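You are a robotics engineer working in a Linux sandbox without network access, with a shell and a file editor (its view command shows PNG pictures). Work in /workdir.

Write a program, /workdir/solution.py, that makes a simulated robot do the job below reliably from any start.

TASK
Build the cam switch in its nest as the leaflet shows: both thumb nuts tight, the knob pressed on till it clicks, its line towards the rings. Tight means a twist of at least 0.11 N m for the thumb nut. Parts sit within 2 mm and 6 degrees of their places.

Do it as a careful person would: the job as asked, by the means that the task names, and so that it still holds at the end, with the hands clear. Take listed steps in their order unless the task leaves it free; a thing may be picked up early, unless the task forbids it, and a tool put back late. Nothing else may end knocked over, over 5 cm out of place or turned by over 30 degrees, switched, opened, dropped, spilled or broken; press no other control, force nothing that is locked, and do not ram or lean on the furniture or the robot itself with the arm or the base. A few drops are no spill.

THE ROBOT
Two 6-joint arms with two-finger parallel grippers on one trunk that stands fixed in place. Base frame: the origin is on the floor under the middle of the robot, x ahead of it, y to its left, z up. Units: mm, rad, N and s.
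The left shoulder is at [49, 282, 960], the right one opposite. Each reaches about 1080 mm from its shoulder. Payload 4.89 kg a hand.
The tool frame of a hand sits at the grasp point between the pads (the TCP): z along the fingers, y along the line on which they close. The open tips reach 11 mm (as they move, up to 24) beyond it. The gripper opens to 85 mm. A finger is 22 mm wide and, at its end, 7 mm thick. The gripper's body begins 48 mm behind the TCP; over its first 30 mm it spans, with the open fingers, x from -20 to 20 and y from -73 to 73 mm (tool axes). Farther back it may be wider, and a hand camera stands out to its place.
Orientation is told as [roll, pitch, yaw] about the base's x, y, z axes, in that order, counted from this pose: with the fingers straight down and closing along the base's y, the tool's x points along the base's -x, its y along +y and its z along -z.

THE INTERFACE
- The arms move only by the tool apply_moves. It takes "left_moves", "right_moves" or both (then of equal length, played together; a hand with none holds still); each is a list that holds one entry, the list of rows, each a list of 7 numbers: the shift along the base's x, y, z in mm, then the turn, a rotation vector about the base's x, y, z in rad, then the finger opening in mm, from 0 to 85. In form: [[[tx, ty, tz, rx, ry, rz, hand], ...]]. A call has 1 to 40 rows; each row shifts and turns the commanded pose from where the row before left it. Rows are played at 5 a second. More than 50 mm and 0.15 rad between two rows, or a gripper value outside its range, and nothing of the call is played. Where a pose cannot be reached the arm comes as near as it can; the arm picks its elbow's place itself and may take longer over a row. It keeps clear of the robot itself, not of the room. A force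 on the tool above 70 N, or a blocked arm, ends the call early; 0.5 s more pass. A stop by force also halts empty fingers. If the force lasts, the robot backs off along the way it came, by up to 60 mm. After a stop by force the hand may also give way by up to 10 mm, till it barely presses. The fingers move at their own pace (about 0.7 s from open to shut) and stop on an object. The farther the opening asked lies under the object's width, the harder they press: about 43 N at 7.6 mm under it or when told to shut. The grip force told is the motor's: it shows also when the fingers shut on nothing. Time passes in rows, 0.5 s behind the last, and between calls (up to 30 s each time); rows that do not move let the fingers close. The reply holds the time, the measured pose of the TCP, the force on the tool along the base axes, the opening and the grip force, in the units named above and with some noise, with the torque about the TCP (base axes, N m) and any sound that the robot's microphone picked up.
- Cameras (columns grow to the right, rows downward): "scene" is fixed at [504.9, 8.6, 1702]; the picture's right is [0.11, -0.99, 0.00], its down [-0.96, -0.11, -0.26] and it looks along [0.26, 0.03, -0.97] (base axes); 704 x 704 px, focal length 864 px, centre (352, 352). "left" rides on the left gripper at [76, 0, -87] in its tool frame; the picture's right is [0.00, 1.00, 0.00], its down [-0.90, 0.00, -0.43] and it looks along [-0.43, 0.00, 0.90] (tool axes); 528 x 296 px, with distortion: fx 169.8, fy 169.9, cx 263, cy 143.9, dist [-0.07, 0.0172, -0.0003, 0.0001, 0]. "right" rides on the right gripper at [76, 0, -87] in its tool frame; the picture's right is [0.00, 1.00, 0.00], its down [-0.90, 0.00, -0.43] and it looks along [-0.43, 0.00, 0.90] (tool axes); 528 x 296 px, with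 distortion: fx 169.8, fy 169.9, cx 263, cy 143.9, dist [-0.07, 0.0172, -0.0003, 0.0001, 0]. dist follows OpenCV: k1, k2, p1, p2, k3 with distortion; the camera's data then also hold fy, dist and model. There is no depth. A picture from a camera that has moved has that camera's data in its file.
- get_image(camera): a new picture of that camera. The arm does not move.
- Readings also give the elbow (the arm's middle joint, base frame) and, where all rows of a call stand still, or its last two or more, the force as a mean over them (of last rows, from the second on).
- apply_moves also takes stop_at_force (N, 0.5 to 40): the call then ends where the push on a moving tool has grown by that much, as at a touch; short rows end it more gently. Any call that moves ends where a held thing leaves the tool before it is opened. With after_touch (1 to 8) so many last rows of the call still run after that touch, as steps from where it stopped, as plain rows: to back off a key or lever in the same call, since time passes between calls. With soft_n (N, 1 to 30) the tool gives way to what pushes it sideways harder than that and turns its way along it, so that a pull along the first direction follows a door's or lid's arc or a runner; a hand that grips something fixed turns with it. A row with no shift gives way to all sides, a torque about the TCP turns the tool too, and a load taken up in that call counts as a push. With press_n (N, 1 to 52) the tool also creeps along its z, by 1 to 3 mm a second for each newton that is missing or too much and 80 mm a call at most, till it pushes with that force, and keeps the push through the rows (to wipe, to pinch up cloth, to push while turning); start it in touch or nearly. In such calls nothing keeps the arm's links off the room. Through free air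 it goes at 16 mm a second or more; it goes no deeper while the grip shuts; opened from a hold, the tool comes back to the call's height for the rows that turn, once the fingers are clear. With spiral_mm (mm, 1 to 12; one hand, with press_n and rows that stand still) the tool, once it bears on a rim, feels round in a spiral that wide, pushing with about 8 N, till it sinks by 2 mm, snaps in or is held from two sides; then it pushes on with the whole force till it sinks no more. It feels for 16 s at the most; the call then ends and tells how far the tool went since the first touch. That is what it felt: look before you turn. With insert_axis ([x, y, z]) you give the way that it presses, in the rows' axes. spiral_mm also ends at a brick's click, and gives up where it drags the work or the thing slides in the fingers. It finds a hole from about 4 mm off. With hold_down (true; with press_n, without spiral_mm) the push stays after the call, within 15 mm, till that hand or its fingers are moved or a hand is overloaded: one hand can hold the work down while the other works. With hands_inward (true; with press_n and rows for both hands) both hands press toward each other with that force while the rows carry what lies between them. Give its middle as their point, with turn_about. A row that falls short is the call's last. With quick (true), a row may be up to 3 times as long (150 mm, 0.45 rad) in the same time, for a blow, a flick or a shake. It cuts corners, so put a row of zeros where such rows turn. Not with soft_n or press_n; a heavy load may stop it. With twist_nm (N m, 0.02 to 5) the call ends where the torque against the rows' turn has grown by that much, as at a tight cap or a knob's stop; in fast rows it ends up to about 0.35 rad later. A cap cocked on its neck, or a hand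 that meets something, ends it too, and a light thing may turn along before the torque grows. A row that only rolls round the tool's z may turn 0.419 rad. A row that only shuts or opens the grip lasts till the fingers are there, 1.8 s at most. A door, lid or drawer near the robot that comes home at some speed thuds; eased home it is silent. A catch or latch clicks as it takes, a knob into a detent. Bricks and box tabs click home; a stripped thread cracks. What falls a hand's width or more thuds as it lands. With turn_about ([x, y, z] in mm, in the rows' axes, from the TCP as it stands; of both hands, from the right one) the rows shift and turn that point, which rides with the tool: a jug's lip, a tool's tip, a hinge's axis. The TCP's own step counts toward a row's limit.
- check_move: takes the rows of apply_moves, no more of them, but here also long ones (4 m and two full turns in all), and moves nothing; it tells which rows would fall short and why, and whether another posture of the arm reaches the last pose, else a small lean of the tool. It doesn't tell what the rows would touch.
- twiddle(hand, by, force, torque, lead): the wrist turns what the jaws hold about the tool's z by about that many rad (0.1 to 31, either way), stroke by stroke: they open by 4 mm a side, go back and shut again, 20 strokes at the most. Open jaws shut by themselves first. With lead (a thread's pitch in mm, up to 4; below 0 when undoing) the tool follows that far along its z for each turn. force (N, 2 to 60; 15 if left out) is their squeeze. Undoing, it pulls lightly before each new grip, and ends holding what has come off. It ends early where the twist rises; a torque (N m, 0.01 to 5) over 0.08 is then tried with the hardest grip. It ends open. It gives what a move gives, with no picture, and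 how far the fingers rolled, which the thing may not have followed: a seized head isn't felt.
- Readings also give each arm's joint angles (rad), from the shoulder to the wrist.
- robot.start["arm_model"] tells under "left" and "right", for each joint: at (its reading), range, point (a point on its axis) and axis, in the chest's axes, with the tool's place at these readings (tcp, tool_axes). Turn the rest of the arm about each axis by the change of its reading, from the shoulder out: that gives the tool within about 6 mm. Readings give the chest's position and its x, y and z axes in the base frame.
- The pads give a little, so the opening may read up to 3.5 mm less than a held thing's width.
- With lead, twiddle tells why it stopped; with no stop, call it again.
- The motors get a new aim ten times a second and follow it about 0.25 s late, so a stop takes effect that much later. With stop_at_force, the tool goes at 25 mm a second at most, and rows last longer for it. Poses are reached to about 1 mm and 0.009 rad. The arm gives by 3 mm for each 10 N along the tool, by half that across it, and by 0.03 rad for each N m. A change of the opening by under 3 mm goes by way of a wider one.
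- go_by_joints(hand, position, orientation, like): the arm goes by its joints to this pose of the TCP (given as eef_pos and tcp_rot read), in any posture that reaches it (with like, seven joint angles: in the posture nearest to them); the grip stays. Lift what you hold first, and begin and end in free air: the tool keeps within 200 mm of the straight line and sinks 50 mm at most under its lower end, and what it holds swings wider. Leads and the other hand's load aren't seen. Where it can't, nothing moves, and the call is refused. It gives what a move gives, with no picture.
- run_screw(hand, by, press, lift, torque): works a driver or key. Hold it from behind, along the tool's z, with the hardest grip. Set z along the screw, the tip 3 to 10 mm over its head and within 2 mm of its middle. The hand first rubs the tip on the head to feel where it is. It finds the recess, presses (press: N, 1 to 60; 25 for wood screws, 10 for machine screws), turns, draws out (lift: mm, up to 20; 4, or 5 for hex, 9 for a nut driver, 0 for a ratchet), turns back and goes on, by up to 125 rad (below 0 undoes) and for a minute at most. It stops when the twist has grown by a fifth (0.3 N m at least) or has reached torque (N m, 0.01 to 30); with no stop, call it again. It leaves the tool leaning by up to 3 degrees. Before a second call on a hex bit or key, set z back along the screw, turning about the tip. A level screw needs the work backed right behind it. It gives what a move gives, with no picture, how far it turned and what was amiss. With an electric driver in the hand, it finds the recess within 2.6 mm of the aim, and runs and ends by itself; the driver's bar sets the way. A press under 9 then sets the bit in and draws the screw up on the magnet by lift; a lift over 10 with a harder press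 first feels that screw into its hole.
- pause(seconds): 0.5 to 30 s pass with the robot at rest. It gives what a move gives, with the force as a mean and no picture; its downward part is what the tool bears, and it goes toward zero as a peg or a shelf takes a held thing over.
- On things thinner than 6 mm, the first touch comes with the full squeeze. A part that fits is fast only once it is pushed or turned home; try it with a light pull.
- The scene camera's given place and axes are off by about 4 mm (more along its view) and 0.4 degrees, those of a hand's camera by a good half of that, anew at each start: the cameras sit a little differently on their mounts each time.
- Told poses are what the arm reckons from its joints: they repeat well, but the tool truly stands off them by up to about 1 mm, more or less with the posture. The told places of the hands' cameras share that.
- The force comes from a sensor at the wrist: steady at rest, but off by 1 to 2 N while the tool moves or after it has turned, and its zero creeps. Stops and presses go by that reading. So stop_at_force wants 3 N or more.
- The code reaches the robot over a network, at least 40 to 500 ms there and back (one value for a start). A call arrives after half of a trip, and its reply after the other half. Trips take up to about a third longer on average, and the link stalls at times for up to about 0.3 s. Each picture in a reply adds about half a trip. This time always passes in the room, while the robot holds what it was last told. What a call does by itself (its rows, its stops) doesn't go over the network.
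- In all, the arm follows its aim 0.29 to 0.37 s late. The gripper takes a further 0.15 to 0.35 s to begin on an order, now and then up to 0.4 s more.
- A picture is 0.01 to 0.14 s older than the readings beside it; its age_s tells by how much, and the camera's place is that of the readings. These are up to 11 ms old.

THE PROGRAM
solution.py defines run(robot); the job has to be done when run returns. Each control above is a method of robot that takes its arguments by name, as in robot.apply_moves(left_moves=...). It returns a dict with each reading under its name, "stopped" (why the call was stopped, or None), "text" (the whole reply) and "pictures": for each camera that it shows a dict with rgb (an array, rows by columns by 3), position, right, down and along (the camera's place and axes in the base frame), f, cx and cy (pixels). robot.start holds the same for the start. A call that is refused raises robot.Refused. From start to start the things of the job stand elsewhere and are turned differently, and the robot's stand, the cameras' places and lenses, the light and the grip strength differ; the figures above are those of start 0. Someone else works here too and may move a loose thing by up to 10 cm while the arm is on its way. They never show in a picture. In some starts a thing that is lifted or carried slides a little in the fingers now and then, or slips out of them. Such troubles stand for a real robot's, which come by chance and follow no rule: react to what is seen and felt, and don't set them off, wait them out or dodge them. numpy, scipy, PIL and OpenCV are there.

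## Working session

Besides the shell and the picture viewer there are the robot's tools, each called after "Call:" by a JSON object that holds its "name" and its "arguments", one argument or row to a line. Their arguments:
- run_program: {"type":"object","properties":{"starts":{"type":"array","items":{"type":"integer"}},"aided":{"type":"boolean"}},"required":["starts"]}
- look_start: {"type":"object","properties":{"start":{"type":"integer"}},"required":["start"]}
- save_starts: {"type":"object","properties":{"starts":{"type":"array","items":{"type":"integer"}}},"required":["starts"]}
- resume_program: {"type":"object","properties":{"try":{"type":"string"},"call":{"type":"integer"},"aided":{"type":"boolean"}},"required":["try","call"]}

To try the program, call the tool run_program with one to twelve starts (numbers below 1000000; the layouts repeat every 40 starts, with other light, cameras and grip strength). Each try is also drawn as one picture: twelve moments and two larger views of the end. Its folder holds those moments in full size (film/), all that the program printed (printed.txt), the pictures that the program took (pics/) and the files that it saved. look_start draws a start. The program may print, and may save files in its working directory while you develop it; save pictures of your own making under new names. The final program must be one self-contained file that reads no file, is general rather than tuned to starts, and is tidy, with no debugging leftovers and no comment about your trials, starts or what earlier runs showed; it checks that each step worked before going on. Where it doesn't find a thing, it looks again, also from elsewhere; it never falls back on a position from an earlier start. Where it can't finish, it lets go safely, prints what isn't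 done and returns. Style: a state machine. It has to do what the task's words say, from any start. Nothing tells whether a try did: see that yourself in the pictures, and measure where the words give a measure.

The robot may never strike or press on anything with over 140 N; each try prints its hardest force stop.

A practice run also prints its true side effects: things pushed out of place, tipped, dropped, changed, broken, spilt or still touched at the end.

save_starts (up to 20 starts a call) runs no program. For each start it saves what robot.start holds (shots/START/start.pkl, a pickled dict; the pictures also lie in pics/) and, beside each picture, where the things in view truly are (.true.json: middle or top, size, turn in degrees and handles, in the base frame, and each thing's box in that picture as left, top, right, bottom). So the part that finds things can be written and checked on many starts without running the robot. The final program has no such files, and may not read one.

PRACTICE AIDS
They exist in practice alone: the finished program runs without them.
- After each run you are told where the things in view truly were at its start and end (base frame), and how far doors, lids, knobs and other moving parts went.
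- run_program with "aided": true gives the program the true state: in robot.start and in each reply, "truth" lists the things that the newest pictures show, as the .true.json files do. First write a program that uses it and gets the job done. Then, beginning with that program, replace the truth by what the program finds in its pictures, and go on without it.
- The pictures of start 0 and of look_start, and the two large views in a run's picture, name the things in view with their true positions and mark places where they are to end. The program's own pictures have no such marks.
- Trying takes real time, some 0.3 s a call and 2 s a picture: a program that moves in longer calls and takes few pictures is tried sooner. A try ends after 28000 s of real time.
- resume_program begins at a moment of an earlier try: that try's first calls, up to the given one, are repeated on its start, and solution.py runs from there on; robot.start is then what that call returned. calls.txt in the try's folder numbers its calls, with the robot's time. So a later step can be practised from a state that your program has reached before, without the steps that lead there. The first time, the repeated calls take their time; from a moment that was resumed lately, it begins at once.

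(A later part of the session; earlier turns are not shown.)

```bash
cd /workdir && ls && wc -l src/*.py w/*.py && cat mk.sh && cat src/a_geom.py src/b_parts.py
```

```text
__pycache__
mk.sh
pics
runs
shots
solution.py
src
src_v1
start0
w
  128 src/a_geom.py
  135 src/b_parts.py
  313 src/c_vision.py
  157 src/d_arm.py
  226 src/e_bench.py
  407 src/f_job.py
   45 w/base.py
   21 w/col.py
   50 w/dev.py
   16 w/lib.py
    8 w/mont.py
   13 w/rect.py
   39 w/t_cal.py
   25 w/t_scene.py
   11 w/v1.py
   17 w/v2.py
   13 w/x_cal.py
 1624 total
#!/bin/bash
cd /workdir; cat src/*.py $1 w/dev.py > solution.py; python3 -m py_compile solution.py; date
"""Builds the cam switch in its nest, in the order of the leaflet.

The scene camera finds the things roughly. The hand nearer to the nest (the
builder) calibrates its camera on the nest, measures each part from close by,
fits it and looks whether it sits. A part that is out of the builder's reach,
hemmed in, tipped over or askew in the fingers is first stood on a free spot.
Units: mm, rad, N, N m.
"""
from collections import Counter
from dataclasses import dataclass
from enum import Enum, auto
from functools import cached_property
from itertools import product

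import cv2
import numpy as np
from scipy.optimize import least_squares
from scipy.spatial import ConvexHull
from scipy.spatial.transform import Rotation

PI = np.pi
UP = np.array([0.0, 0.0, 1.0])
BENCH_Z = 730.0


# ---------------------------------------------------------------- geometry

def frame(x=0.0, y=0.0, z=0.0, yaw=0.0, pitch=0.0, roll=0.0):
    cy, sy, cp, sp = np.cos(yaw), np.sin(yaw), np.cos(pitch), np.sin(pitch)
    cr, sr = np.cos(roll), np.sin(roll)
    return np.array([[cy * cp, cy * sp * sr - sy * cr, cy * sp * cr + sy * sr, x],
                     [sy * cp, sy * sp * sr + cy * cr, sy * sp * cr - cy * sr, y],
                     [-sp, cp * sr, cp * cr, z],
                     [0.0, 0.0, 0.0, 1.0]])


def inverse(T):
    return np.linalg.inv(T)


def apply(T, points):
    return np.asarray(points, float) @ T[:3, :3].T + T[:3, 3]


def yaw_of(T):
    return np.arctan2(T[1, 0], T[0, 0])


def numbers_of(T):
    """The six numbers from which frame() makes T."""
    return np.r_[T[:3, 3], yaw_of(T), -np.arcsin(np.clip(T[2, 0], -1, 1)), np.arctan2(T[2, 1], T[2, 2])]


def wrap(angle, period=2 * PI):
    return (angle + period / 2) % period - period / 2


def length(v):
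    return np.linalg.norm(v, axis=-1)


def unit(v):
    return v / np.maximum(length(v), 1e-9)[..., None]


def grid(*axes):
    return np.stack(np.meshgrid(*axes), -1).reshape(-1, len(axes))


def circle(radius, x=0.0, y=0.0, lobes=0.0):
    """An outline, anticlockwise; with lobes, that of a cam."""
    a = np.linspace(0, 2 * PI, 4 * int(max(3, 0.9 * radius)), endpoint=False)
    r = radius + lobes * np.cos(4 * a)
    return np.c_[x + r * np.cos(a), y + r * np.sin(a)]


def oblong(half_x, half_y):
    return np.array([(1.0, -1.0), (1.0, 1.0), (-1.0, 1.0), (-1.0, -1.0)]) * (half_x, half_y)


def rim(outline, z, facing=1, drop=0.0):
    """Edge points round an outline on a face that looks up (1) or down (-1), with a side face of height drop.

    An edge point is four vectors: its place, the edge's direction, and the normals of the two
    faces that meet there, each as long as its face is wide.
    """
    cap = facing * np.ptp(outline, axis=0).mean() * UP
    corners = np.c_[outline, np.full(len(outline), z)]
    points = []
    for start, end in zip(corners, np.roll(corners, -1, 0)):
        along = unit(end - start)
        side = drop * np.cross(along, UP) if drop else cap
        places = np.linspace(start, end, max(1, int(length(end - start) / 2)) + 2)[1:-1]
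        points += [(place, along, cap, side) for place in places]
    return np.array(points)


class Solid:
    """The convex hull of some points."""

    def __init__(self, points):
        self.points = np.asarray(points, float)
        faces = np.unique(ConvexHull(points).equations.round(4), axis=0)
        self.normals, self.offsets = faces[:, :3].T, faces[:, 3]

    def distance(self, points):
        """How far each point lies outside, at least."""
        return (points @ self.normals + self.offsets).max(-1)

    def entry(self, eye, points, skin=0.8):
        """Where the lines from eye (0) through the points (1) get under its skin; inf where they miss."""
        rate = (points - eye) @ self.normals + 1e-9
        at = -(eye @ self.normals + self.offsets + skin) / rate
        near, far = np.where(rate < 0, at, -np.inf).max(-1), np.where(rate > 0, at, np.inf).min(-1)
        return np.where(near < far, near, np.inf)


class Prism(Solid):
    """A convex outline drawn up from low to high."""

    def __init__(self, outline, low, high):
        super().__init__([(x, y, z) for z in (low, high) for x, y in outline])
        sides = [(dy, -dx, 0.0) for dx, dy in np.roll(outline, -1, 0) - outline]
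        uprights = [((*corner, z), UP, sides[i - 1], sides[i])
                    for i, corner in enumerate(outline) for z in np.arange(low + 2.5, high - 2, 2)]
        self.edges = np.vstack([rim(outline, high, 1, high - low), rim(outline, low, -1, high - low), uprights])


# ------------------------------------------------------------------- parts

@dataclass(frozen=True)
class Grip:
    """Two opposite faces of a part, for the pads."""
    yaw: float               # of the hand against the part
    width: float
    half_length: float
    low: float
    high: float
    true: bool = True        # it holds the part well enough to fit it

    @cached_property
    def points(self):
        return grid(np.linspace(-1, 1, 9) * self.half_length, [0], np.linspace(self.low, self.high, 9))


@dataclass(frozen=True, eq=False)
class Kind:
    """A sort of thing, in its own frame: the origin is the middle of its foot."""
    name: str
    colour: str
    solids: tuple
    period: float            # it looks the same after this turn
    marks: tuple = ()        # edges within its top and bottom faces
    grips: tuple = ()
    grip_z: float = 0.0      # finger tips over its foot
    pins: tuple = ()         # thin, mirroring solids that pictures hardly show

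    @cached_property
    def points(self):
        return np.vstack([solid.points for solid in self.solids + self.pins])

    @cached_property
    def middle(self):
        return UP * max(solid.points[:, 2].max() for solid in self.solids) / 2

    @cached_property
    def radius(self):
        return length(self.points[:, :2]).max()

    @cached_property
    def edges(self):
        return np.vstack([solid.edges for solid in self.solids] + list(self.marks))


RODS = ((20.0, 16.0), (-20.0, -16.0))
ROD_TOP, SHAFT_TOP, THREAD_PITCH = 68.7, 72.0, 0.8
NEST_TOP, NEST_FLOOR = 12.0, 8.0


def slab(name, colour, thickness, grip_z, **more):
    return Kind(name, colour, (Prism(oblong(28, 24), 0, thickness),), PI, grip_z=grip_z,
                grips=(Grip(0, 48, 28, 0, thickness), Grip(PI / 2, 56, 24, 0, thickness)), **more)


def holes(thickness, top_radius):
    """The marks of the holes for the rods and the shaft, on both faces."""
    return tuple(rim(outline, z, facing) for z, facing, radius in ((thickness, 1, top_radius), (0, -1, 5))
                 for outline in (circle(radius), circle(2.8, *RODS[0]), circle(2.8, *RODS[1])))


NEST = Kind("nest", "grey", (Prism(oblong(48, 36), 0, NEST_TOP),), PI)
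PLATE = slab("shaft plate", "dark", 12, 5.5,
             pins=(Prism(oblong(3, 3), 12, SHAFT_TOP), *(Prism(circle(3, *rod), 12, ROD_TOP) for rod in RODS)))
BLUE, YELLOW, RED = (slab(colour + " deck", colour, 13, 2.0, marks=holes(13, 14.2))
                     for colour in ("blue", "yellow", "red"))
DIAL = slab("dial plate", "light", 9, 1.5, marks=holes(9, 5) + tuple(rim(circle(3, 0, y), 9) for y in (-20, 20)))
CAM = Kind("cam", "light", (Prism(circle(12, lobes=1), 0, 10),), PI / 2, (rim(oblong(3.3, 3.3), 10),),
           tuple(Grip(i * PI / 8, 22, 6, 0, 10) if i % 4 == 2 else Grip(i * PI / 8, 25, 2, 0, 10, False)
                 for i in range(8)), 2.0)
NUT = Kind("thumb nut", "brass", (Prism(circle(7.45), 0, 15.5),), PI / 12, (rim(circle(3), 0, -1),),
           tuple(Grip(i * PI / 12, 14.7, 1.5, 1, 15) for i in range(12)), 5.0)
KNOB = Kind("knob", "dark", (Prism(circle(13), 0, 12), Prism(oblong(5.5, 15.8), 12, 27)), PI,
            (rim(oblong(1.2, 14), 27),), (Grip(PI / 2, 12, 14, 12, 27), Grip(0, 32, 4, 12, 27, False)), 17.0)

LEAFLET_HALF, LEAFLET_TOP = 210.0, 262.0
LEAFLET = Kind("leaflet", "light", (Solid([(x, y, z) for x, z in ((0, 0), (150, LEAFLET_TOP), (193, 0))
                                           for y in (-LEAFLET_HALF - 4, LEAFLET_HALF + 4)]),), 2 * PI)


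@dataclass(frozen=True)
class Step:
    """A step of the leaflet: where the part's foot ends in the nest's frame, and how high it first engages."""
    kind: Kind
    seat: tuple
    entry: float


ON_RODS, ON_SHAFT = NEST_FLOOR + ROD_TOP, NEST_FLOOR + SHAFT_TOP
STEPS = (Step(PLATE, (0, 0, NEST_FLOOR), NEST_TOP),
         Step(BLUE, (0, 0, 20), ON_RODS), Step(CAM, (0, 0, 22.5), ON_SHAFT),
         Step(YELLOW, (0, 0, 33), ON_RODS), Step(CAM, (0, 0, 35.5), ON_SHAFT),
         Step(RED, (0, 0, 46), ON_RODS), Step(CAM, (0, 0, 48.5), ON_SHAFT),
         Step(DIAL, (0, 0, 59), ON_RODS),
         Step(NUT, (*RODS[0], 68), ON_RODS), Step(NUT, (*RODS[1], 68), ON_RODS),
         Step(KNOB, (0, 0, 68.5), ON_SHAFT))


@dataclass(eq=False)
class Thing:
    kind: Kind
    pose: np.ndarray
    score: float = 1.0
    sure: bool = True        # it is known which way up it lies

    @property
    def middle(self):
        return apply(self.pose, self.kind.middle)

    @property
    def xy(self):
        return self.middle[:2]

    @property
    def points(self):
        return apply(self.pose, self.kind.points)

    @property
    def tilt(self):
        return np.arccos(np.clip(self.pose[2, 2], -1, 1))

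    def nudged(self, x):
        """Its pose after the shift and the turn about its middle that the six numbers x give."""
        return frame(*(self.middle + x[:3]), *x[3:]) @ frame(*-self.middle) @ self.pose

    def distance(self, points):
        points = apply(inverse(self.pose), points)
        return np.min([solid.distance(points) for solid in self.kind.solids + self.kind.pins], 0)

    def entry(self, eye, points):
        eye, points = (apply(inverse(self.pose), p) for p in (eye, points))
        return np.min([solid.entry(eye, points) for solid in self.kind.solids + self.kind.pins], 0)
```

```bash
cd /workdir && cat src/c_vision.py
```

```text
# ------------------------------------------------------------------ vision

def ramp(value, low, high):
    return np.clip((value - low) / (high - low), 0, 1).astype(np.float32)


def blur(image, sigma):
    return cv2.GaussianBlur(image, (0, 0), sigma)


def quarter(image):
    return cv2.resize(np.float32(image), None, fx=0.25, fy=0.25, interpolation=cv2.INTER_AREA)


def vivid(rgb):
    """Makes colour count more than shade."""
    return rgb + 1.5 * (rgb - rgb.mean(-1, keepdims=True))


def colour_masks(rgb, seen=True):
    """How far each pixel has each colour, judged against the green bench around it."""
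    log = np.log(np.maximum(rgb, 0) + 4)
    tint = log[..., ::2] - log[..., 1:2]
    green = (tint[..., 0] < -0.08) & (tint[..., 1] < -0.03) & (tint.sum(-1) < -0.2) & seen
    red, blue = np.moveaxis(tint - (np.median(tint[green], 0) if green.sum() > 400 else (-0.19, -0.17)), -1, 0)
    bench = ramp(np.hypot(red, blue), 0.15, 0.08) * seen
    shade, share = quarter(log[..., 1] * (bench > 0.9)), quarter(bench > 0.9)
    level = (blur(shade, 8) + 0.01 * shade.sum() / (share.sum() + 1)) / (blur(share, 8) + 0.01)
    bright = log[..., 1] - cv2.resize(level, rgb.shape[1::-1])
    masks = {"blue": ramp(blue - red, 0.2, 0.4), "red": ramp(red + np.minimum(blue, 0), 0.4, 0.6),
             "yellow": ramp(-blue, 0.1, 0.3)}
    grey = (1 - bench) * (1 - np.maximum.reduce(list(masks.values())))
    masks.update(bench=bench, bright=bright, grey=grey, light=grey * ramp(bright, -0.1, 0.15),
                 dark=np.maximum(grey * ramp(bright, 0.15, -0.05), ramp(bright, -0.9, -1.2) * (grey + bench)),
                 brass=np.maximum(ramp(-blue, 0.06, 0.18), 0.7 * grey * ramp(bright, 0.2, 0.4)))
    return {name: np.float32(mask * seen) for name, mask in masks.items()}


class View:
    """A picture with its camera; pose, where given, replaces the camera's told pose."""

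    def __init__(self, picture, pose=None, lowest_row=np.inf):
        self.rgb = np.asarray(picture["rgb"], np.float32)
        if pose is None:
            pose = frame(*picture["position"])
            pose[:3, :3] = Rotation.from_matrix(np.c_[picture["right"], picture["down"], picture["along"]]).as_matrix()
        self.pose, self.lowest_row = pose, lowest_row
        self.focal = np.array([picture["f"], picture.get("fy", picture["f"])], np.float32)
        self.centre = np.array([picture["cx"], picture["cy"]], np.float32) - 0.5
        self.dist = picture.get("dist", (0, 0, 0, 0, 0))

    @property
    def eye(self):
        return self.pose[:3, 3]

    @cached_property
    def masks(self):
        return colour_masks(blur(self.rgb, 0.7))

    @cached_property
    def tones(self):
        return vivid(2 * np.sqrt(blur(self.rgb, 0.6) + 10))

    def pixels(self, q):
        """Pixels of points given in the camera's frame."""
        depth = np.maximum(q[..., 2], 1.0)
        x, y = q[..., 0] / depth, q[..., 1] / depth
        k1, k2, p1, p2, k3 = self.dist
        r = np.minimum(x * x + y * y, 9.0)
        s = 1 + r * (k1 + r * (k2 + r * k3))
        bent = np.stack([x * s + 2 * p1 * x * y + p2 * (r + 2 * x * x),
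                         y * s + 2 * p2 * x * y + p1 * (r + 2 * y * y)], -1)
        return np.clip(bent * self.focal + self.centre, -1e4, 1e4)

    def project(self, points):
        return self.pixels(apply(inverse(self.pose), points))

    def inside(self, uv, margin=0.0):
        size = np.array(self.rgb.shape[1::-1])
        return np.all((uv >= margin) & (uv <= size - 1 - margin), -1)

    @staticmethod
    def sample(image, uv, smoothness=cv2.INTER_LINEAR):
        return cv2.remap(image, uv.astype(np.float32), None, smoothness, borderMode=cv2.BORDER_REPLICATE)

    def trace(self, edges, poses):
        """For each pose in the camera's frame: the edge points' pixels, their normals, and which of them show."""
        poses = np.float32(poses)
        place, along, *faces = np.float32(edges).swapaxes(0, 1)[:, None] @ poses[:, :3, :3].swapaxes(1, 2)
        place = place + poses[:, None, :3, 3]
        uv = self.pixels(place)
        normal = unit(self.pixels(place + 0.3 * along) - uv)[..., ::-1] * np.float32([-1, 1])
        widths = [-self.focal[0] * (face * place).sum(-1) / (place * place).sum(-1) for face in faces]
        wide, narrow = np.maximum(*widths), np.minimum(*widths)
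        level = (wide > 3) & ((narrow < 1) | (narrow > 3))
        upright = (wide * narrow < 0) & (np.abs((along * unit(place)).sum(-1)) < 0.9)
        return uv, normal, np.where(edges[:, 1, 2] == 0, level, upright) & self.inside(uv, 6)

    def edges_of(self, thing, others=()):
        """The edge points of a thing that this view should show."""
        edges = thing.kind.edges
        edges = edges[self.trace(edges, [inverse(self.pose) @ thing.pose])[2][0]]
        points = apply(thing.pose, edges[:, 0])
        entries = np.array([other.entry(self.eye, points) for other in (thing, *others)])
        shows = entries.min(0) > 1
        if thing.kind.colour in ("dark", "brass"):      # these show only their outline and their marks
            shows &= np.isinf(entries[0]) | np.all(edges[:, 2] == edges[:, 3], -1)
        return edges[shows]

    def match(self, edges, pose, reach):
        """Looks up to reach pixels to both sides of each edge point for the sharpest step."""
        uv, normal, _ = (a[0] for a in self.trace(edges, [pose]))
        offsets = np.arange(-reach - 0.75, reach + 0.76, 0.25)
        line = uv[:, None] + offsets[None, :, None] * normal[:, None]
        along = normal[:, None, ::-1] * [1, -1]
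        profile = vivid(sum(self.sample(self.rgb, line + a * along, cv2.INTER_CUBIC) for a in (-0.8, 0.0, 0.8)) / 3)
        step = length(profile[:, 4:] - profile[:, :-4]) / np.sqrt(np.abs(profile.mean((1, 2))) + 10)[:, None]
        offsets = offsets[3:-3]
        before, here, after = step[:, :-2], step[:, 1:-1], step[:, 2:]
        peaks = here * ((here >= before) & (here > after))
        at = np.arange(len(uv)), np.argmax(peaks * np.exp(-0.5 * (offsets / reach) ** 2), 1)
        bend = np.minimum(before[at] - 2 * here[at] + after[at], -1e-6)
        shift = offsets[at[1]] + 0.125 * np.clip((before[at] - after[at]) / bend, -1, 1)
        return uv + shift[:, None] * normal, normal, ramp(peaks[at], 0.4, 1.2)


def fit(views, thing, spread, others=(), reaches=(4, 2.5, 1.5), mount_spread=(0,) * 6):
    """Nudges a thing, and if allowed the camera on its mount, till its edges lie on those of the pictures.

    The spreads tell about how far each of the six numbers may be off. Gives the thing, scored by
    the share of its edges that the pictures bear out, and the camera's nudge.
    """
    spread = np.r_[spread, mount_spread].astype(float)
    numbers = np.diag(spread)[:, spread > 0]
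    sights = [(view, view.edges_of(thing, others)) for view in views]
    sights = [(view, edges) for view, edges in sights if len(edges) > 7]
    if not sights:
        return Thing(thing.kind, thing.pose, 0.0), frame()

    def poses(x):
        pose, mount = thing.nudged(numbers[:6] @ x), frame(*numbers[6:] @ x)
        return [inverse(view.pose @ mount) @ pose for view, _ in sights]

    def misses(x):
        uv = np.vstack([view.pixels(apply(pose, edges[:, 0])) for (view, edges), pose in zip(sights, poses(x))])
        return ((uv - found) * normal).sum(1)

    def residuals(x):
        miss, scale = misses(x), 0.2 * reach
        return np.r_[weight * np.sign(miss) * scale * np.sqrt(np.log1p((miss / scale) ** 2)), 0.4 * x]

    x = np.zeros(numbers.shape[1])
    for reach in reaches:
        matches = [view.match(edges, pose, reach) for (view, edges), pose in zip(sights, poses(x))]
        found, normal, weight = map(np.concatenate, zip(*matches))
        x = least_squares(residuals, x, max_nfev=12).x
    borne_out = (np.abs(misses(x)) < 0.8) & (weight > 0.2)
    return Thing(thing.kind, thing.nudged(numbers[:6] @ x), borne_out.mean()), frame(*numbers[6:] @ x)


def best_of(things):
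    return max(things, key=lambda thing: thing.score, default=None)


def likeness(view, kind, poses, reach):
    """How well each pose lays the kind's body on its colour and its edges within reach pixels of steps."""
    edges = kind.edges[::1 + len(kind.edges) // 130]
    poses = inverse(view.pose) @ poses
    uv, normal, shows = view.trace(edges, poses)
    step = length(view.sample(view.tones, uv + reach * normal) - view.sample(view.tones, uv - reach * normal))
    body = 0.8 * uv + 0.2 * uv.mean(1, keepdims=True)
    return (np.tanh(step / 4) * shows).sum(1) / (shows.sum(1) + 3) + view.sample(view.masks[kind.colour], body).mean(1)


def locate(views, kind, places, others):
    """Finds a part that lies anyhow, its middle near one of the places, by breeding the likeliest poses."""
    chance = np.random.default_rng(0)
    odds = np.ones(len(places))
    for view in views:
        column, row = np.clip(view.project(places).round().astype(int), 0, np.array(view.rgb.shape[1::-1]) - 1).T
        odds *= blur(view.masks[kind.colour], kind.radius / 4)[row, column] ** 2 + 1e-3
    found = []
    for pitch, yaw in ((0, 0), (PI, 0), (PI / 2, kind.period / 2), (PI / 2, 0)):
        middles = chance.choice(places, 1500, p=odds / odds.sum())
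        turns = Rotation.from_euler("ZYZ", [(a, pitch, yaw) for a in chance.uniform(0, 2 * PI, len(middles))])
        for reach in np.geomspace(2 + kind.radius / 10, 1, 12):
            poses = np.tile(frame(), (len(middles), 1, 1))
            poses[:, :3, :3], poses[:, :3, 3] = turns.as_matrix(), middles - turns.apply(kind.middle)
            buried = sum(other.distance(middles) < 2 for other in others)
            score = np.mean([likeness(view, kind, poses, reach) for view in views], 0) - buried
            parents = np.tile(np.argsort(-score)[:24], 12)
            noise = reach * chance.normal(size=(len(parents), 6)) * (np.arange(len(parents)) // 24 / 11)[:, None]
            middles = middles[parents] + noise[:, :3]
            turns = Rotation.from_rotvec(noise[:, 3:] / (4 + kind.radius / 2)) * turns[parents]
        for flip in (frame(), frame(roll=PI), frame(pitch=PI)):
            pose = poses[parents[0]] @ frame(*kind.middle) @ flip @ frame(*-kind.middle)
            found.append(fit(views, Thing(kind, pose), (3, 3, 3, 0.2, 0.2, 0.2), others, (2.5, 1.5))[0])

    def evidence(part):
        return (part.score - 0.5) * sum(len(view.edges_of(part, others)) for view in views)

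    def filled(part):
        body = (0.75 * part.points + 0.25 * part.middle)[None, :len(kind.solids[0].points)]
        return np.mean([view.sample(view.masks[kind.colour], view.project(body)) for view in views])

    dev_found(found, evidence, filled)  # DEV
    return max((part for part in found if part.score > 0.55 and filled(part) > 0.45), key=evidence, default=None)


class Chart:
    """A picture redrawn from above, one pixel a millimetre, with a mask for each colour."""
    LEVEL = 10.0

    def __init__(self, view, middle, half, bench_z):
        self.view, self.bench_z = view, bench_z
        self.corner = np.round(np.asarray(middle, float) - half)
        x, y = np.meshgrid(*(corner + np.arange(2 * half) for corner in self.corner))
        uv = view.project(np.stack([x, y, np.full(x.shape, bench_z + self.LEVEL)], -1))
        seen = view.inside(uv) & (uv[..., 1] < view.lowest_row)
        self.masks = colour_masks(view.sample(blur(view.rgb, 0.7), uv, cv2.INTER_CUBIC), seen)
        self.free = np.uint8(seen)

    def spots(self, points):
        """Where points of the room show in the chart."""
        eye = self.view.eye
        rays = points - eye
        reach = (eye[2] - self.bench_z - self.LEVEL) / np.maximum(-rays[:, 2:], 5.0)
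        return eye[:2] + reach * rays[:, :2] - self.corner

    def paint(self, image, points, value, origin=(0, 0)):
        hull = cv2.convexHull(np.int32(np.round(8 * (self.spots(points) - origin))))
        cv2.fillConvexPoly(image, hull, value, shift=3)

    def cover(self, thing):
        """Takes what a known thing hides out of the search."""
        for solid in thing.kind.solids + thing.kind.pins:
            outward = unit((solid.points - solid.points.mean(0)) * [1, 1, 0])
            self.paint(self.free, apply(thing.pose, solid.points + 2 * outward), 0)

    def bench_outline(self):
        solid = cv2.morphologyEx(np.uint8(blur(self.masks["bench"], 2) > 0.8), cv2.MORPH_OPEN, np.ones((9, 9)))
        contours = cv2.findContours(solid, cv2.RETR_EXTERNAL, cv2.CHAIN_APPROX_SIMPLE)[0]
        if not contours:
            return None
        return cv2.convexHull(max(contours, key=cv2.contourArea))[:, 0] + self.corner

    def keep_within(self, outline):
        within = cv2.fillConvexPoly(np.zeros_like(self.free), cv2.convexHull(np.int32(outline - self.corner)), 1)
        self.free &= cv2.dilate(within, np.ones((5, 5)))

    def find_leaflet(self):
        """Finds the leaflet by its lower edge: a long border with paper behind it and bench before it."""
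        paper, bench = quarter(self.masks["light"]), quarter(self.masks["bench"])
        x, y = 4.0 * np.mgrid[-64:65, -64:65][::-1]
        found = []
        for yaw in np.radians(np.arange(-50, 51, 2)):
            back, side = x * np.cos(yaw) + y * np.sin(yaw), np.abs(y * np.cos(yaw) - x * np.sin(yaw))
            sheet, front, ends = (np.float32(m) / m.sum() for m in (
                (back > 0) & (back < 24) & (side < LEAFLET_HALF), (back < 0) & (back > -24) & (side < LEAFLET_HALF),
                (back > 0) & (back < 24) & (side > LEAFLET_HALF + 8) & (side < LEAFLET_HALF + 40)))
            score = cv2.filter2D(paper, -1, sheet - 0.2 * ends, borderType=cv2.BORDER_CONSTANT) \
                + cv2.filter2D(bench, -1, front - sheet, borderType=cv2.BORDER_CONSTANT)
            _, top, _, at = cv2.minMaxLoc(score)
            if top > 1:
                found.append(Thing(LEAFLET, frame(*(self.corner + 4 * np.array(at) + 1.5), self.bench_z, yaw), top))
        return best_of(found)

    def find(self, kind, count=1, least=0.45):
        """The best matches for upright things of one kind; each is then taken out of the search."""
        found = []
        size = 0.45 * np.sqrt(cv2.contourArea(cv2.convexHull(np.float32(kind.points[:, :2]))))
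        for _ in range(count):
            mask = self.masks[kind.colour] * self.free
            inner, outer = (cv2.blur(mask, (2 * int(k * size) + 1,) * 2) for k in (0.9, 1.9))
            blobs = inner - outer
            matches = []
            for _ in range(6):
                _, top, _, at = cv2.minMaxLoc(blobs)
                if top < 0.15:
                    break
                cv2.circle(blobs, at, int(2 * size), 0, -1)
                matches.append(self.match(kind, mask, np.array(at)))
            best = best_of(matches)
            if best is None or best.score < least:
                break
            self.cover(best)
            found.append(best)
        return found

    def match(self, kind, mask, at):
        """Turns and shifts the kind's silhouette till it fills with its colour, with none around it."""
        half, slack = int(kind.radius + 1.4 * kind.middle[2] + 8), int(4 + 0.25 * kind.radius)
        side = 2 * (half + slack) + 1
        patch, bright = (cv2.getRectSubPix(a, (side, side), at.astype(float)) for a in (mask, self.masks["bright"]))
        found = []
        for yaw in np.arange(0, kind.period - 0.01, PI / 24):
            pose = frame(*(self.corner + at), self.bench_z, yaw)
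            body = np.zeros((2 * half + 1,) * 2, np.float32)
            for solid in kind.solids:
                self.paint(body, apply(pose, solid.points), 1.0, at - half)
            around = cv2.dilate(body, cv2.getStructuringElement(cv2.MORPH_ELLIPSE, (11, 11))) - body
            score = cv2.matchTemplate(patch, body / body.sum() - around / around.sum(), cv2.TM_CCORR)
            if kind is KNOB:
                line, bar = np.zeros_like(body), np.zeros_like(body)
                self.paint(line, apply(pose, kind.marks[0][:, 0]), 1.0, at - half)
                self.paint(bar, apply(pose, kind.marks[0][:, 0] * [4, 1, 1]), 1.0, at - half)
                contrast = cv2.matchTemplate(bright, line / line.sum() - bar / bar.sum(), cv2.TM_CCORR)
                score += 0.4 * np.tanh(2 * contrast) - 0.1
            _, top, _, shift = cv2.minMaxLoc(score)
            found.append(Thing(kind, frame(*(self.corner + at + shift - slack), self.bench_z, yaw), top))
        return best_of(found)
```

```bash
cd /workdir && cat src/d_arm.py src/e_bench.py
```

```text
# -------------------------------------------------------------------- arms
# A hand's frame sits at the TCP, with z up the hand, y along the closing line and the camera
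# towards -x. A stance is the six numbers of that frame, its yaw not wrapped.

class Mishap(Exception):
    """Something went otherwise than planned."""


def stance(x, y, z, yaw=0.0, pitch=0.0, roll=0.0):
    return np.array([x, y, z, yaw, pitch, roll], float)


def at_height(place, z):
    return np.r_[place[:2], z, place[3:]]


def tip_reach(opening):
    """How far the finger tips stand beyond the TCP."""
    return np.sqrt(57.5 ** 2 - (opening / 2 - 5.5) ** 2) - 33.0


HAND_BALLS = ((0, 0, 95, 42), (0, 0, 130, 45), (0, 0, 185, 48), (0, 0, 242, 66), (50, 0, 140, 30),
              (-82, 0, 100, 28), (-55, 0, 125, 25))
PAD_HALF = 11.0
LEAN_RANGE = (-0.6, 1.0)     # beyond it, the camera or the wrist meets the bench


def hand_shape(opening):
    """The fingers and the hand as balls: their middles and radii."""
    tip, pad = -tip_reach(opening), opening / 2
    outer = ((PAD_HALF, pad, tip), (PAD_HALF, pad + 7, tip), (9, pad + 13, tip + 8), (11, pad + 18, tip + 24),
             (14, pad + 31, tip + 48), (14, 70, 68))
    inner = ((20, pad + 14, tip + 42), (20, pad, tip + 42), (20, 8, 68))
    profile = np.vstack([np.linspace(a, b, 3) for line in (outer, inner) for a, b in zip(line, line[1:])])
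    fingers = (profile[:, None] * grid(np.linspace(-1, 1, 7), (-1, 1), (1,))).reshape(-1, 3)
    balls = np.vstack([np.c_[fingers, np.zeros(len(fingers))], HAND_BALLS])
    return balls[:, :3], balls[:, 3]


class Arm:
    def __init__(self, robot, side):
        self.robot, self.side = robot, side
        self.reading = robot.start
        self.opening = 85.0
        self.load = None         # width of what it should be holding
        self.sounds = ""
        self.camera = inverse(self.pose) @ View(robot.start["pictures"][side]).pose
        self.calibrated = False
        model = robot.start["arm_model"][side]
        point, axis = np.array(model["point"]), np.array(model["axis"])
        self.base = point[0] + robot.start["chest position"]
        self.span = sum(length(np.cross(point[b] - point[a], axis[1])) for a, b in ((1, 3), (3, 4)))
        self.sidestep = (point[5] - point[0]) @ axis[1]
        self.wrist = abs((point[6] - point[5]) @ axis[5])
        self.tool = abs((model["tcp"] - point[5]) @ axis[6])
        self.rest = stance(430, self.base[1] * 1.12, BENCH_Z + 250)
        self.take_stock()

    def read(self, name):
        return np.array(self.reading[f"{self.side}_{name}"], float)

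    @property
    def pose(self):
        return frame(*self.read("eef_pos"), *self.read("tcp_rot")[::-1])

    @property
    def measured(self):
        return self.stance_of(self.pose)

    def take_stock(self):
        """After a call that moved the arm by itself, the readings are all that is known of its aim."""
        self.stance, self.aim, self.agreed = self.measured, self.measured, 1

    def heading(self, xy):
        """Direction of the arm's plane with the wrist over xy."""
        d = np.asarray(xy)[:2] - self.base[:2]
        return np.arctan2(d[1], d[0]) - np.arcsin(np.clip(self.sidestep / length(d), -1, 1))

    def stance_of(self, pose):
        """The stance for a pose, its yaw counted from the middle of the wrist's range."""
        place = numbers_of(pose)
        heading = self.heading(place)
        place[3] = heading + wrap(place[3] - heading)
        return place

    def stretch(self, place):
        """The share of the arm's span that a stance takes; over 1 it is out of reach."""
        ahead, side, up = frame(*place)[:3, :3].T
        top = place[:3] + self.tool * up
        heading = self.heading(top)
        across = np.array([-np.sin(heading), np.cos(heading), 0.0])
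        link = unit(np.cross(across, up))
        wrist = top - self.wrist * link - self.sidestep * across
        twist = max(abs(np.arctan2(side @ link, ahead @ link)), abs(place[3] - heading))
        return length(wrist - self.base) / self.span if twist < 2.8 and wrist[2] > BENCH_Z + 145 else np.inf

    def look(self):
        picture = self.robot.get_image(camera=self.side)["pictures"][self.side]
        return View(picture, self.pose @ self.camera, lowest_row=165)

    def call(self, control, **arguments):
        """Runs a control and tells why it stopped early, or None."""
        self.reading = getattr(self.robot, control)(**arguments)
        self.sounds += str(self.reading.get("heard") or "")
        if self.load is not None and not self.load - 4.0 < self.read("grip_width") < self.load + 2.5:
            self.load = None
            self.take_stock()
            raise Mishap(f"the {self.side} hand does not hold its part: it is {self.read('grip_width')} mm open")
        return self.reading["stopped"]

    def move(self, *places, pace=40.0, rest=0, free=True, **options):
        """Goes through the stances; tells whether a stop that the options ask for ended it."""
        path, last = [], self.stance
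        for place in places or [last]:
            steps = int(np.ceil(max(1, length((place - last)[:3]) / pace, np.abs(place - last)[3:].sum() / 0.13)))
            path += list(np.linspace(last, place, steps + 1)[1:])
            last = place
        path += [last] * rest
        for first in range(0, len(path), 40):
            leg = [self.aim] + path[first:first + 40]
            rows = [[*(b - a)[:3], *Rotation.from_matrix(frame(*b)[:3, :3] @ frame(*a)[:3, :3].T).as_rotvec(),
                     self.opening] for a, b in zip(leg, leg[1:])]
            stopped = self.call("apply_moves", **{self.side + "_moves": [np.array(rows).tolist()]}, **options)
            self.stance, self.aim = leg[-1].copy(), leg[-1].copy()
            if stopped and "on the row's line" in stopped and length((leg[-1] - leg[1])[:2]) < 0.01:
                self.stance[2] = self.aim[2] = self.pose[2, 3]
            elif stopped or "press_n" in options:
                self.take_stock()
            elif free:
                self.agreed = min(self.agreed + 1, 5)
                self.aim += (self.measured - self.aim) / self.agreed
            if stopped and not options:
                raise Mishap(stopped)
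            if stopped:
                return True
        return False

    def rise(self, z, **options):
        return self.move(at_height(self.stance, z), **options)

    def feel(self, z, force=5.0, pace=1.0):
        """Sinks to z, or till it meets something; tells whether it did."""
        return z < self.stance[2] and self.rise(z, pace=pace, free=False, stop_at_force=force)

    def grip(self, opening, load=None):
        self.opening, self.load = float(opening), load
        if self.call("apply_moves", **{self.side + "_moves": [[[0.0] * 6 + [self.opening]]]}):
            self.take_stock()

    def twiddle(self, by, **options):
        """Turns the nut in its fingers; tells how far, and why it stopped."""
        self.opening, self.load = NUT.grips[0].width + 12, None
        stopped = self.call("twiddle", hand=self.side, by=by, lead=float(np.copysign(THREAD_PITCH, by)), **options)
        self.take_stock()
        return self.reading.get("fingers rolled", 0.0), stopped


# --------------------------------------------------------------- the bench

@dataclass
class Grasp:
    arm: Arm
    part: Thing
    place: np.ndarray
    width: float
    opening: float
    pitch: float             # of the hand, for setting the part down
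    exact: bool              # upright and in the middle, as fitting needs it
    cost: float


DETOUR, NO_GAIN = 10.0, 100.0    # costs of a grasp that is not exact, and of one that leaves the part as it lies


def hold(part, grip, flip, lean, shift):
    """The hand's pose for a grip on a part as it lies, the pitch that sets it down more upright, and a cost."""
    kind = part.kind
    face = part.pose @ frame(yaw=grip.yaw + flip)
    roll = np.arcsin(np.clip(face[2, 1], -1, 1))
    if abs(roll) > 0.6:
        return None
    level = frame(*apply(face, grip.points.mean(0)), np.arctan2(-face[0, 1], face[1, 1]), 0, roll)
    lying = inverse(level) @ part.pose
    tilt = np.arctan2(lying[0, 2], lying[2, 2])
    foot = apply(lying, kind.points)[:, 2].min()
    tips = foot + kind.grip_z if abs(tilt) < 0.5 else max(foot + 1.5, -14)
    pad = level @ frame(shift, 0, tips + (PAD_HALF - 1) * abs(np.sin(lean)), 0, lean)

    # A part rights itself from a small tilt; one on its head goes by way of its side.
    wanted, slack = (lean - tilt, 0.45) if abs(tilt) < 2.3 else (lean - wrap(tilt - PI) - np.copysign(PI / 2, lean), 0.05)
    pitch = np.clip(wanted, *LEAN_RANGE)
    cost = 30 * abs(pitch - wanted) + 20 * abs(roll)
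    if abs(pitch - wanted) > slack:
        pitch, cost = lean, NO_GAIN
    standing = frame(pitch=pitch) @ inverse(pad) @ part.pose
    overhang = apply(standing, kind.points)[:, 2].min() + (PAD_HALF - 1) * abs(np.sin(pitch))
    pad = pad @ frame(z=max(overhang + 0.5, 0) / np.cos(pitch))
    across, _, up = apply(inverse(pad) @ face, grip.points).T
    depth = np.minimum(up, PAD_HALF - np.abs(across)).max()
    return (pad @ frame(z=tip_reach(grip.width)), pitch, cost + 15 / depth) if depth > 2.5 else None


class Bench:
    """What is known of the things on the bench, and where the hands fit between them."""

    def __init__(self, arms):
        self.arms, self.builder = arms, None
        self.z = BENCH_Z
        self.outline = self.nest = self.leaflet = None
        self.built, self.loose = [], []
        self.clutter = []        # what was taken for a part, or met where nothing should be
        self.scene_error = np.zeros(3)

    # ---- what is where

    @property
    def fixed(self):
        return [thing for thing in (self.nest, self.leaflet) if thing] + self.built

    @property
    def wanted(self):
        return [step.kind for step in STEPS[len(self.built):]]

    @property
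    def top(self):
        """How high the things stand, apart from the leaflet."""
        return max([self.z + 30] + [thing.points[:, 2].max() for thing in self.things(self.leaflet)])

    @property
    def safe_z(self):
        """The height at which an empty hand passes over them."""
        return max(self.top, self.z + ON_SHAFT) + 38

    def things(self, but=None):
        return [thing for thing in self.fixed + self.loose if thing is not but]

    def seated(self, step):
        return Thing(step.kind, self.nest.pose @ frame(*step.seat))

    def stands(self, part):
        return part.tilt < 1e-3 and abs(part.pose[2, 3] - self.z) < 0.1

    def chart(self, view, middle, half):
        chart = Chart(view, middle, half, self.z)
        chart.keep_within(np.vstack([circle(1050, *arm.base[:2]) for arm in self.arms]))
        if self.outline is not None:
            chart.keep_within(self.outline)
        for thing in self.fixed + self.clutter:
            chart.cover(thing)
        return chart

    def take_in(self, view):
        """Brings what is known up to date with a wide picture."""
        chart = self.chart(view, (750, 50), 520)
        first_sight = self.nest is None
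        if first_sight and not self.find_fixtures(chart):
            return
        before, self.loose = self.loose, []
        for kind in (BLUE, YELLOW, RED, DIAL, PLATE, KNOB, CAM, NUT):
            unseen, seen = [part for part in before if part.kind is kind], []
            for found in chart.find(kind, self.wanted.count(kind)):
                found.sure = first_sight
                seen.append(next((part for part in unseen if length(part.xy - found.xy) < 9), found))
                unseen = [part for part in unseen if part not in seen]
            self.loose += (seen + unseen)[:self.wanted.count(kind)]

    def find_fixtures(self, chart):
        outline = chart.bench_outline()
        if outline is None:
            return False
        chart.keep_within(outline)
        leaflet = chart.find_leaflet()
        if leaflet is None:
            return False
        chart.cover(leaflet)
        for nest in chart.find(NEST):
            self.outline, self.leaflet, self.nest = outline, leaflet, self.refine(chart.view, [nest])
            self.builder = min(self.arms, key=lambda arm: max(
                length(self.seated(step).xy - arm.base[:2]) for step in STEPS))
        return self.nest is not None

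    def refine(self, view, guesses, others=()):
        """The best fit from the guesses of a standing thing, each also turned crosswise."""
        return best_of(fit([view], Thing(guess.kind, guess.pose @ frame(yaw=turn)), (5, 5, 0, 0.2, 0, 0), others)[0]
                       for guess in guesses for turn in (0, guess.kind.period / 2))

    def correct(self, nest):
        """Moves all that was seen from afar by as much as the nest has turned out to be off."""
        error = nest.middle - self.nest.middle
        for thing in self.things():
            thing.pose = frame(*error) @ thing.pose
        self.outline = self.outline + error[:2]
        self.scene_error += error
        self.nest, self.z = nest, nest.pose[2, 3]

    # ---- where a hand fits

    def clearance(self, places, opening, but=None):
        middles, radii = hand_shape(opening)
        points = np.array([apply(frame(*place), middles) for place in places])
        return min([np.inf] + [(thing.distance(points) - radii).min() for thing in self.things(but)
                               if length(points[..., :2] - thing.xy).min() < thing.kind.radius + 80])

    def route(self, arm, place, z):
        """Stances that take a hand to a place at the height z or over it, drawn back where the way is not free."""
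        start, end = (at_height(p, max(p[2], z)) for p in (arm.stance, place))
        routes = [[start, end]] + [[start, *(stance(p[0] - back, *p[1:4]) for p in (start, end)), end]
                                   for back in (0, 40, 80, 120, 180)]
        for route in routes:
            way = np.vstack([np.linspace(a, b, 12)[1:-1] for a, b in zip(route, route[1:])])
            if max(map(arm.stretch, way)) < 1 and self.clearance(way, arm.opening) > 2:
                return route + [place]
        return routes[0] + [place]

    def viewpoint(self, arm, xy, yaw, back=10.0, pitch=0.0, z=None):
        """The cost and the stance of the view of xy that comes nearest to a wish; back is the camera's distance."""
        z = z or self.safe_z
        changes = grid(np.arange(-8, 9) * 0.4, (0, 0.15, 0.35, -0.15, -0.3, -0.45), (0, -30, 30, 70, 110, 160),
                       np.arange(0, max(self.safe_z - z, 0) + 20, 25))
        costs = np.abs(changes) @ (1.5, 3, 1 / 30, 1 / 50)
        for i in np.argsort(costs):
            turn, nod, farther, higher = changes[i]
            camera = apply(frame(0, 0, 0, yaw + turn, pitch + nod), arm.camera[:3, 3])
            over = apply(frame(*xy, 0, yaw + turn), [-back - farther, 0, 0]) - camera
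            place = stance(*over[:2], z + higher, yaw + turn, pitch + nod)
            _, down, depth = apply(inverse(frame(*place) @ arm.camera), [*xy, self.z])
            both = place, at_height(place, max(place[2], self.safe_z))
            if (-0.62 < down / depth < 0.3 and place[4] >= LEAN_RANGE[0]
                    and max(map(arm.stretch, both)) < 0.995 and self.clearance(both, 85) > 6):
                return costs[i], place
        return np.inf, None

    def plan_grasp(self, part, arms, may_fit=True):
        """The cheapest grasp of a part, or None."""
        best = None
        leans = np.arange(LEAN_RANGE[0], LEAN_RANGE[1] + 0.01, 0.1).round(2)
        ways = sorted(product(leans, (0, -4, 4, -8, 8, -13, 13)), key=lambda way: 12 * abs(way[0]) + abs(way[1]) / 6)
        for (lean, shift), grip, flip in product(ways, part.kind.grips, (0, PI)):
            true = may_fit and grip.true and lean == shift == 0 and part.tilt < 1e-3
            least = DETOUR * (not true) + 12 * abs(lean) + abs(shift) / 6 + 3 * (not grip.true)
            found = None if best and least > best.cost else hold(part, grip, flip, lean, shift)
            for arm in arms if found else ():
                place = arm.stance_of(found[0])
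                cost = least + found[2] + 0.4 * abs(place[3] - arm.heading(place))
                if arm is not self.builder:
                    cost += 2 + DETOUR * true
                if best and cost > best.cost or max(map(arm.stretch, (place, at_height(place, self.safe_z)))) > 0.993:
                    continue
                for gap in (8.0, 5.0, 3.0, 2.0):
                    opening = grip.width + 2 * gap
                    room = min(gap, self.clearance([place + stance(0, 0, up) for up in (0, 15, 40)], opening, part))
                    if room > 0.3 and (best is None or cost + 8 / room < best.cost):
                        best = Grasp(arm, part, place, grip.width, opening, found[1],
                                     true and arm is self.builder, cost + 8 / room)
        return best

    def plan_setdown(self, grasp, held):
        """The stance that stands a held part on a free spot where the builder can go on with it, or None."""
        arm, kind = grasp.arm, grasp.part.kind
        spots = grid(np.arange(450, 950, 15.0), np.arange(-400, 500, 15.0), [self.z + 2])
        margins = {LEAFLET: 50, NEST: 15}
        room = np.min([thing.distance(spots) - margins.get(thing.kind, 0) for thing in self.things() + self.clutter]
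                      + [[cv2.pointPolygonTest(np.float32(self.outline), spot[:2], True) for spot in spots]], 0)
        room -= kind.radius
        cost = length(spots[:, :2] - arm.stance[:2]) + 15 * np.maximum(35 - room, 0)
        spots = [spots[i] for i in np.argsort(cost) if room[i] > 6
                 and self.builder.stretch(stance(*spots[i, :2], self.safe_z, self.builder.heading(spots[i]))) < 0.96]
        for spot, turn in product(spots[:20] + spots[20::15], (0, 1, -1, 2, -2, 3, -3, 4)):
            yaw = arm.stance[3] + arm.heading(spot) - arm.heading(arm.stance) + turn * PI / 4
            hanging = Thing(kind, frame(0, 0, 0, yaw, grasp.pitch) @ held)
            hand = frame(*(spot[:2] - hanging.xy), self.z - hanging.points[:, 2].min(), yaw, grasp.pitch)
            place = arm.stance_of(hand)
            both = place, at_height(place, self.safe_z + 20)
            if max(map(arm.stretch, both)) > 0.99 or self.clearance(both, grasp.width + 16) < 4:
                continue
            if hanging.tilt < 0.5:
                return place
            sequel = self.plan_grasp(Thing(kind, hand @ held), [self.builder])
            if sequel and sequel.cost < NO_GAIN:
                return place
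        return None
```

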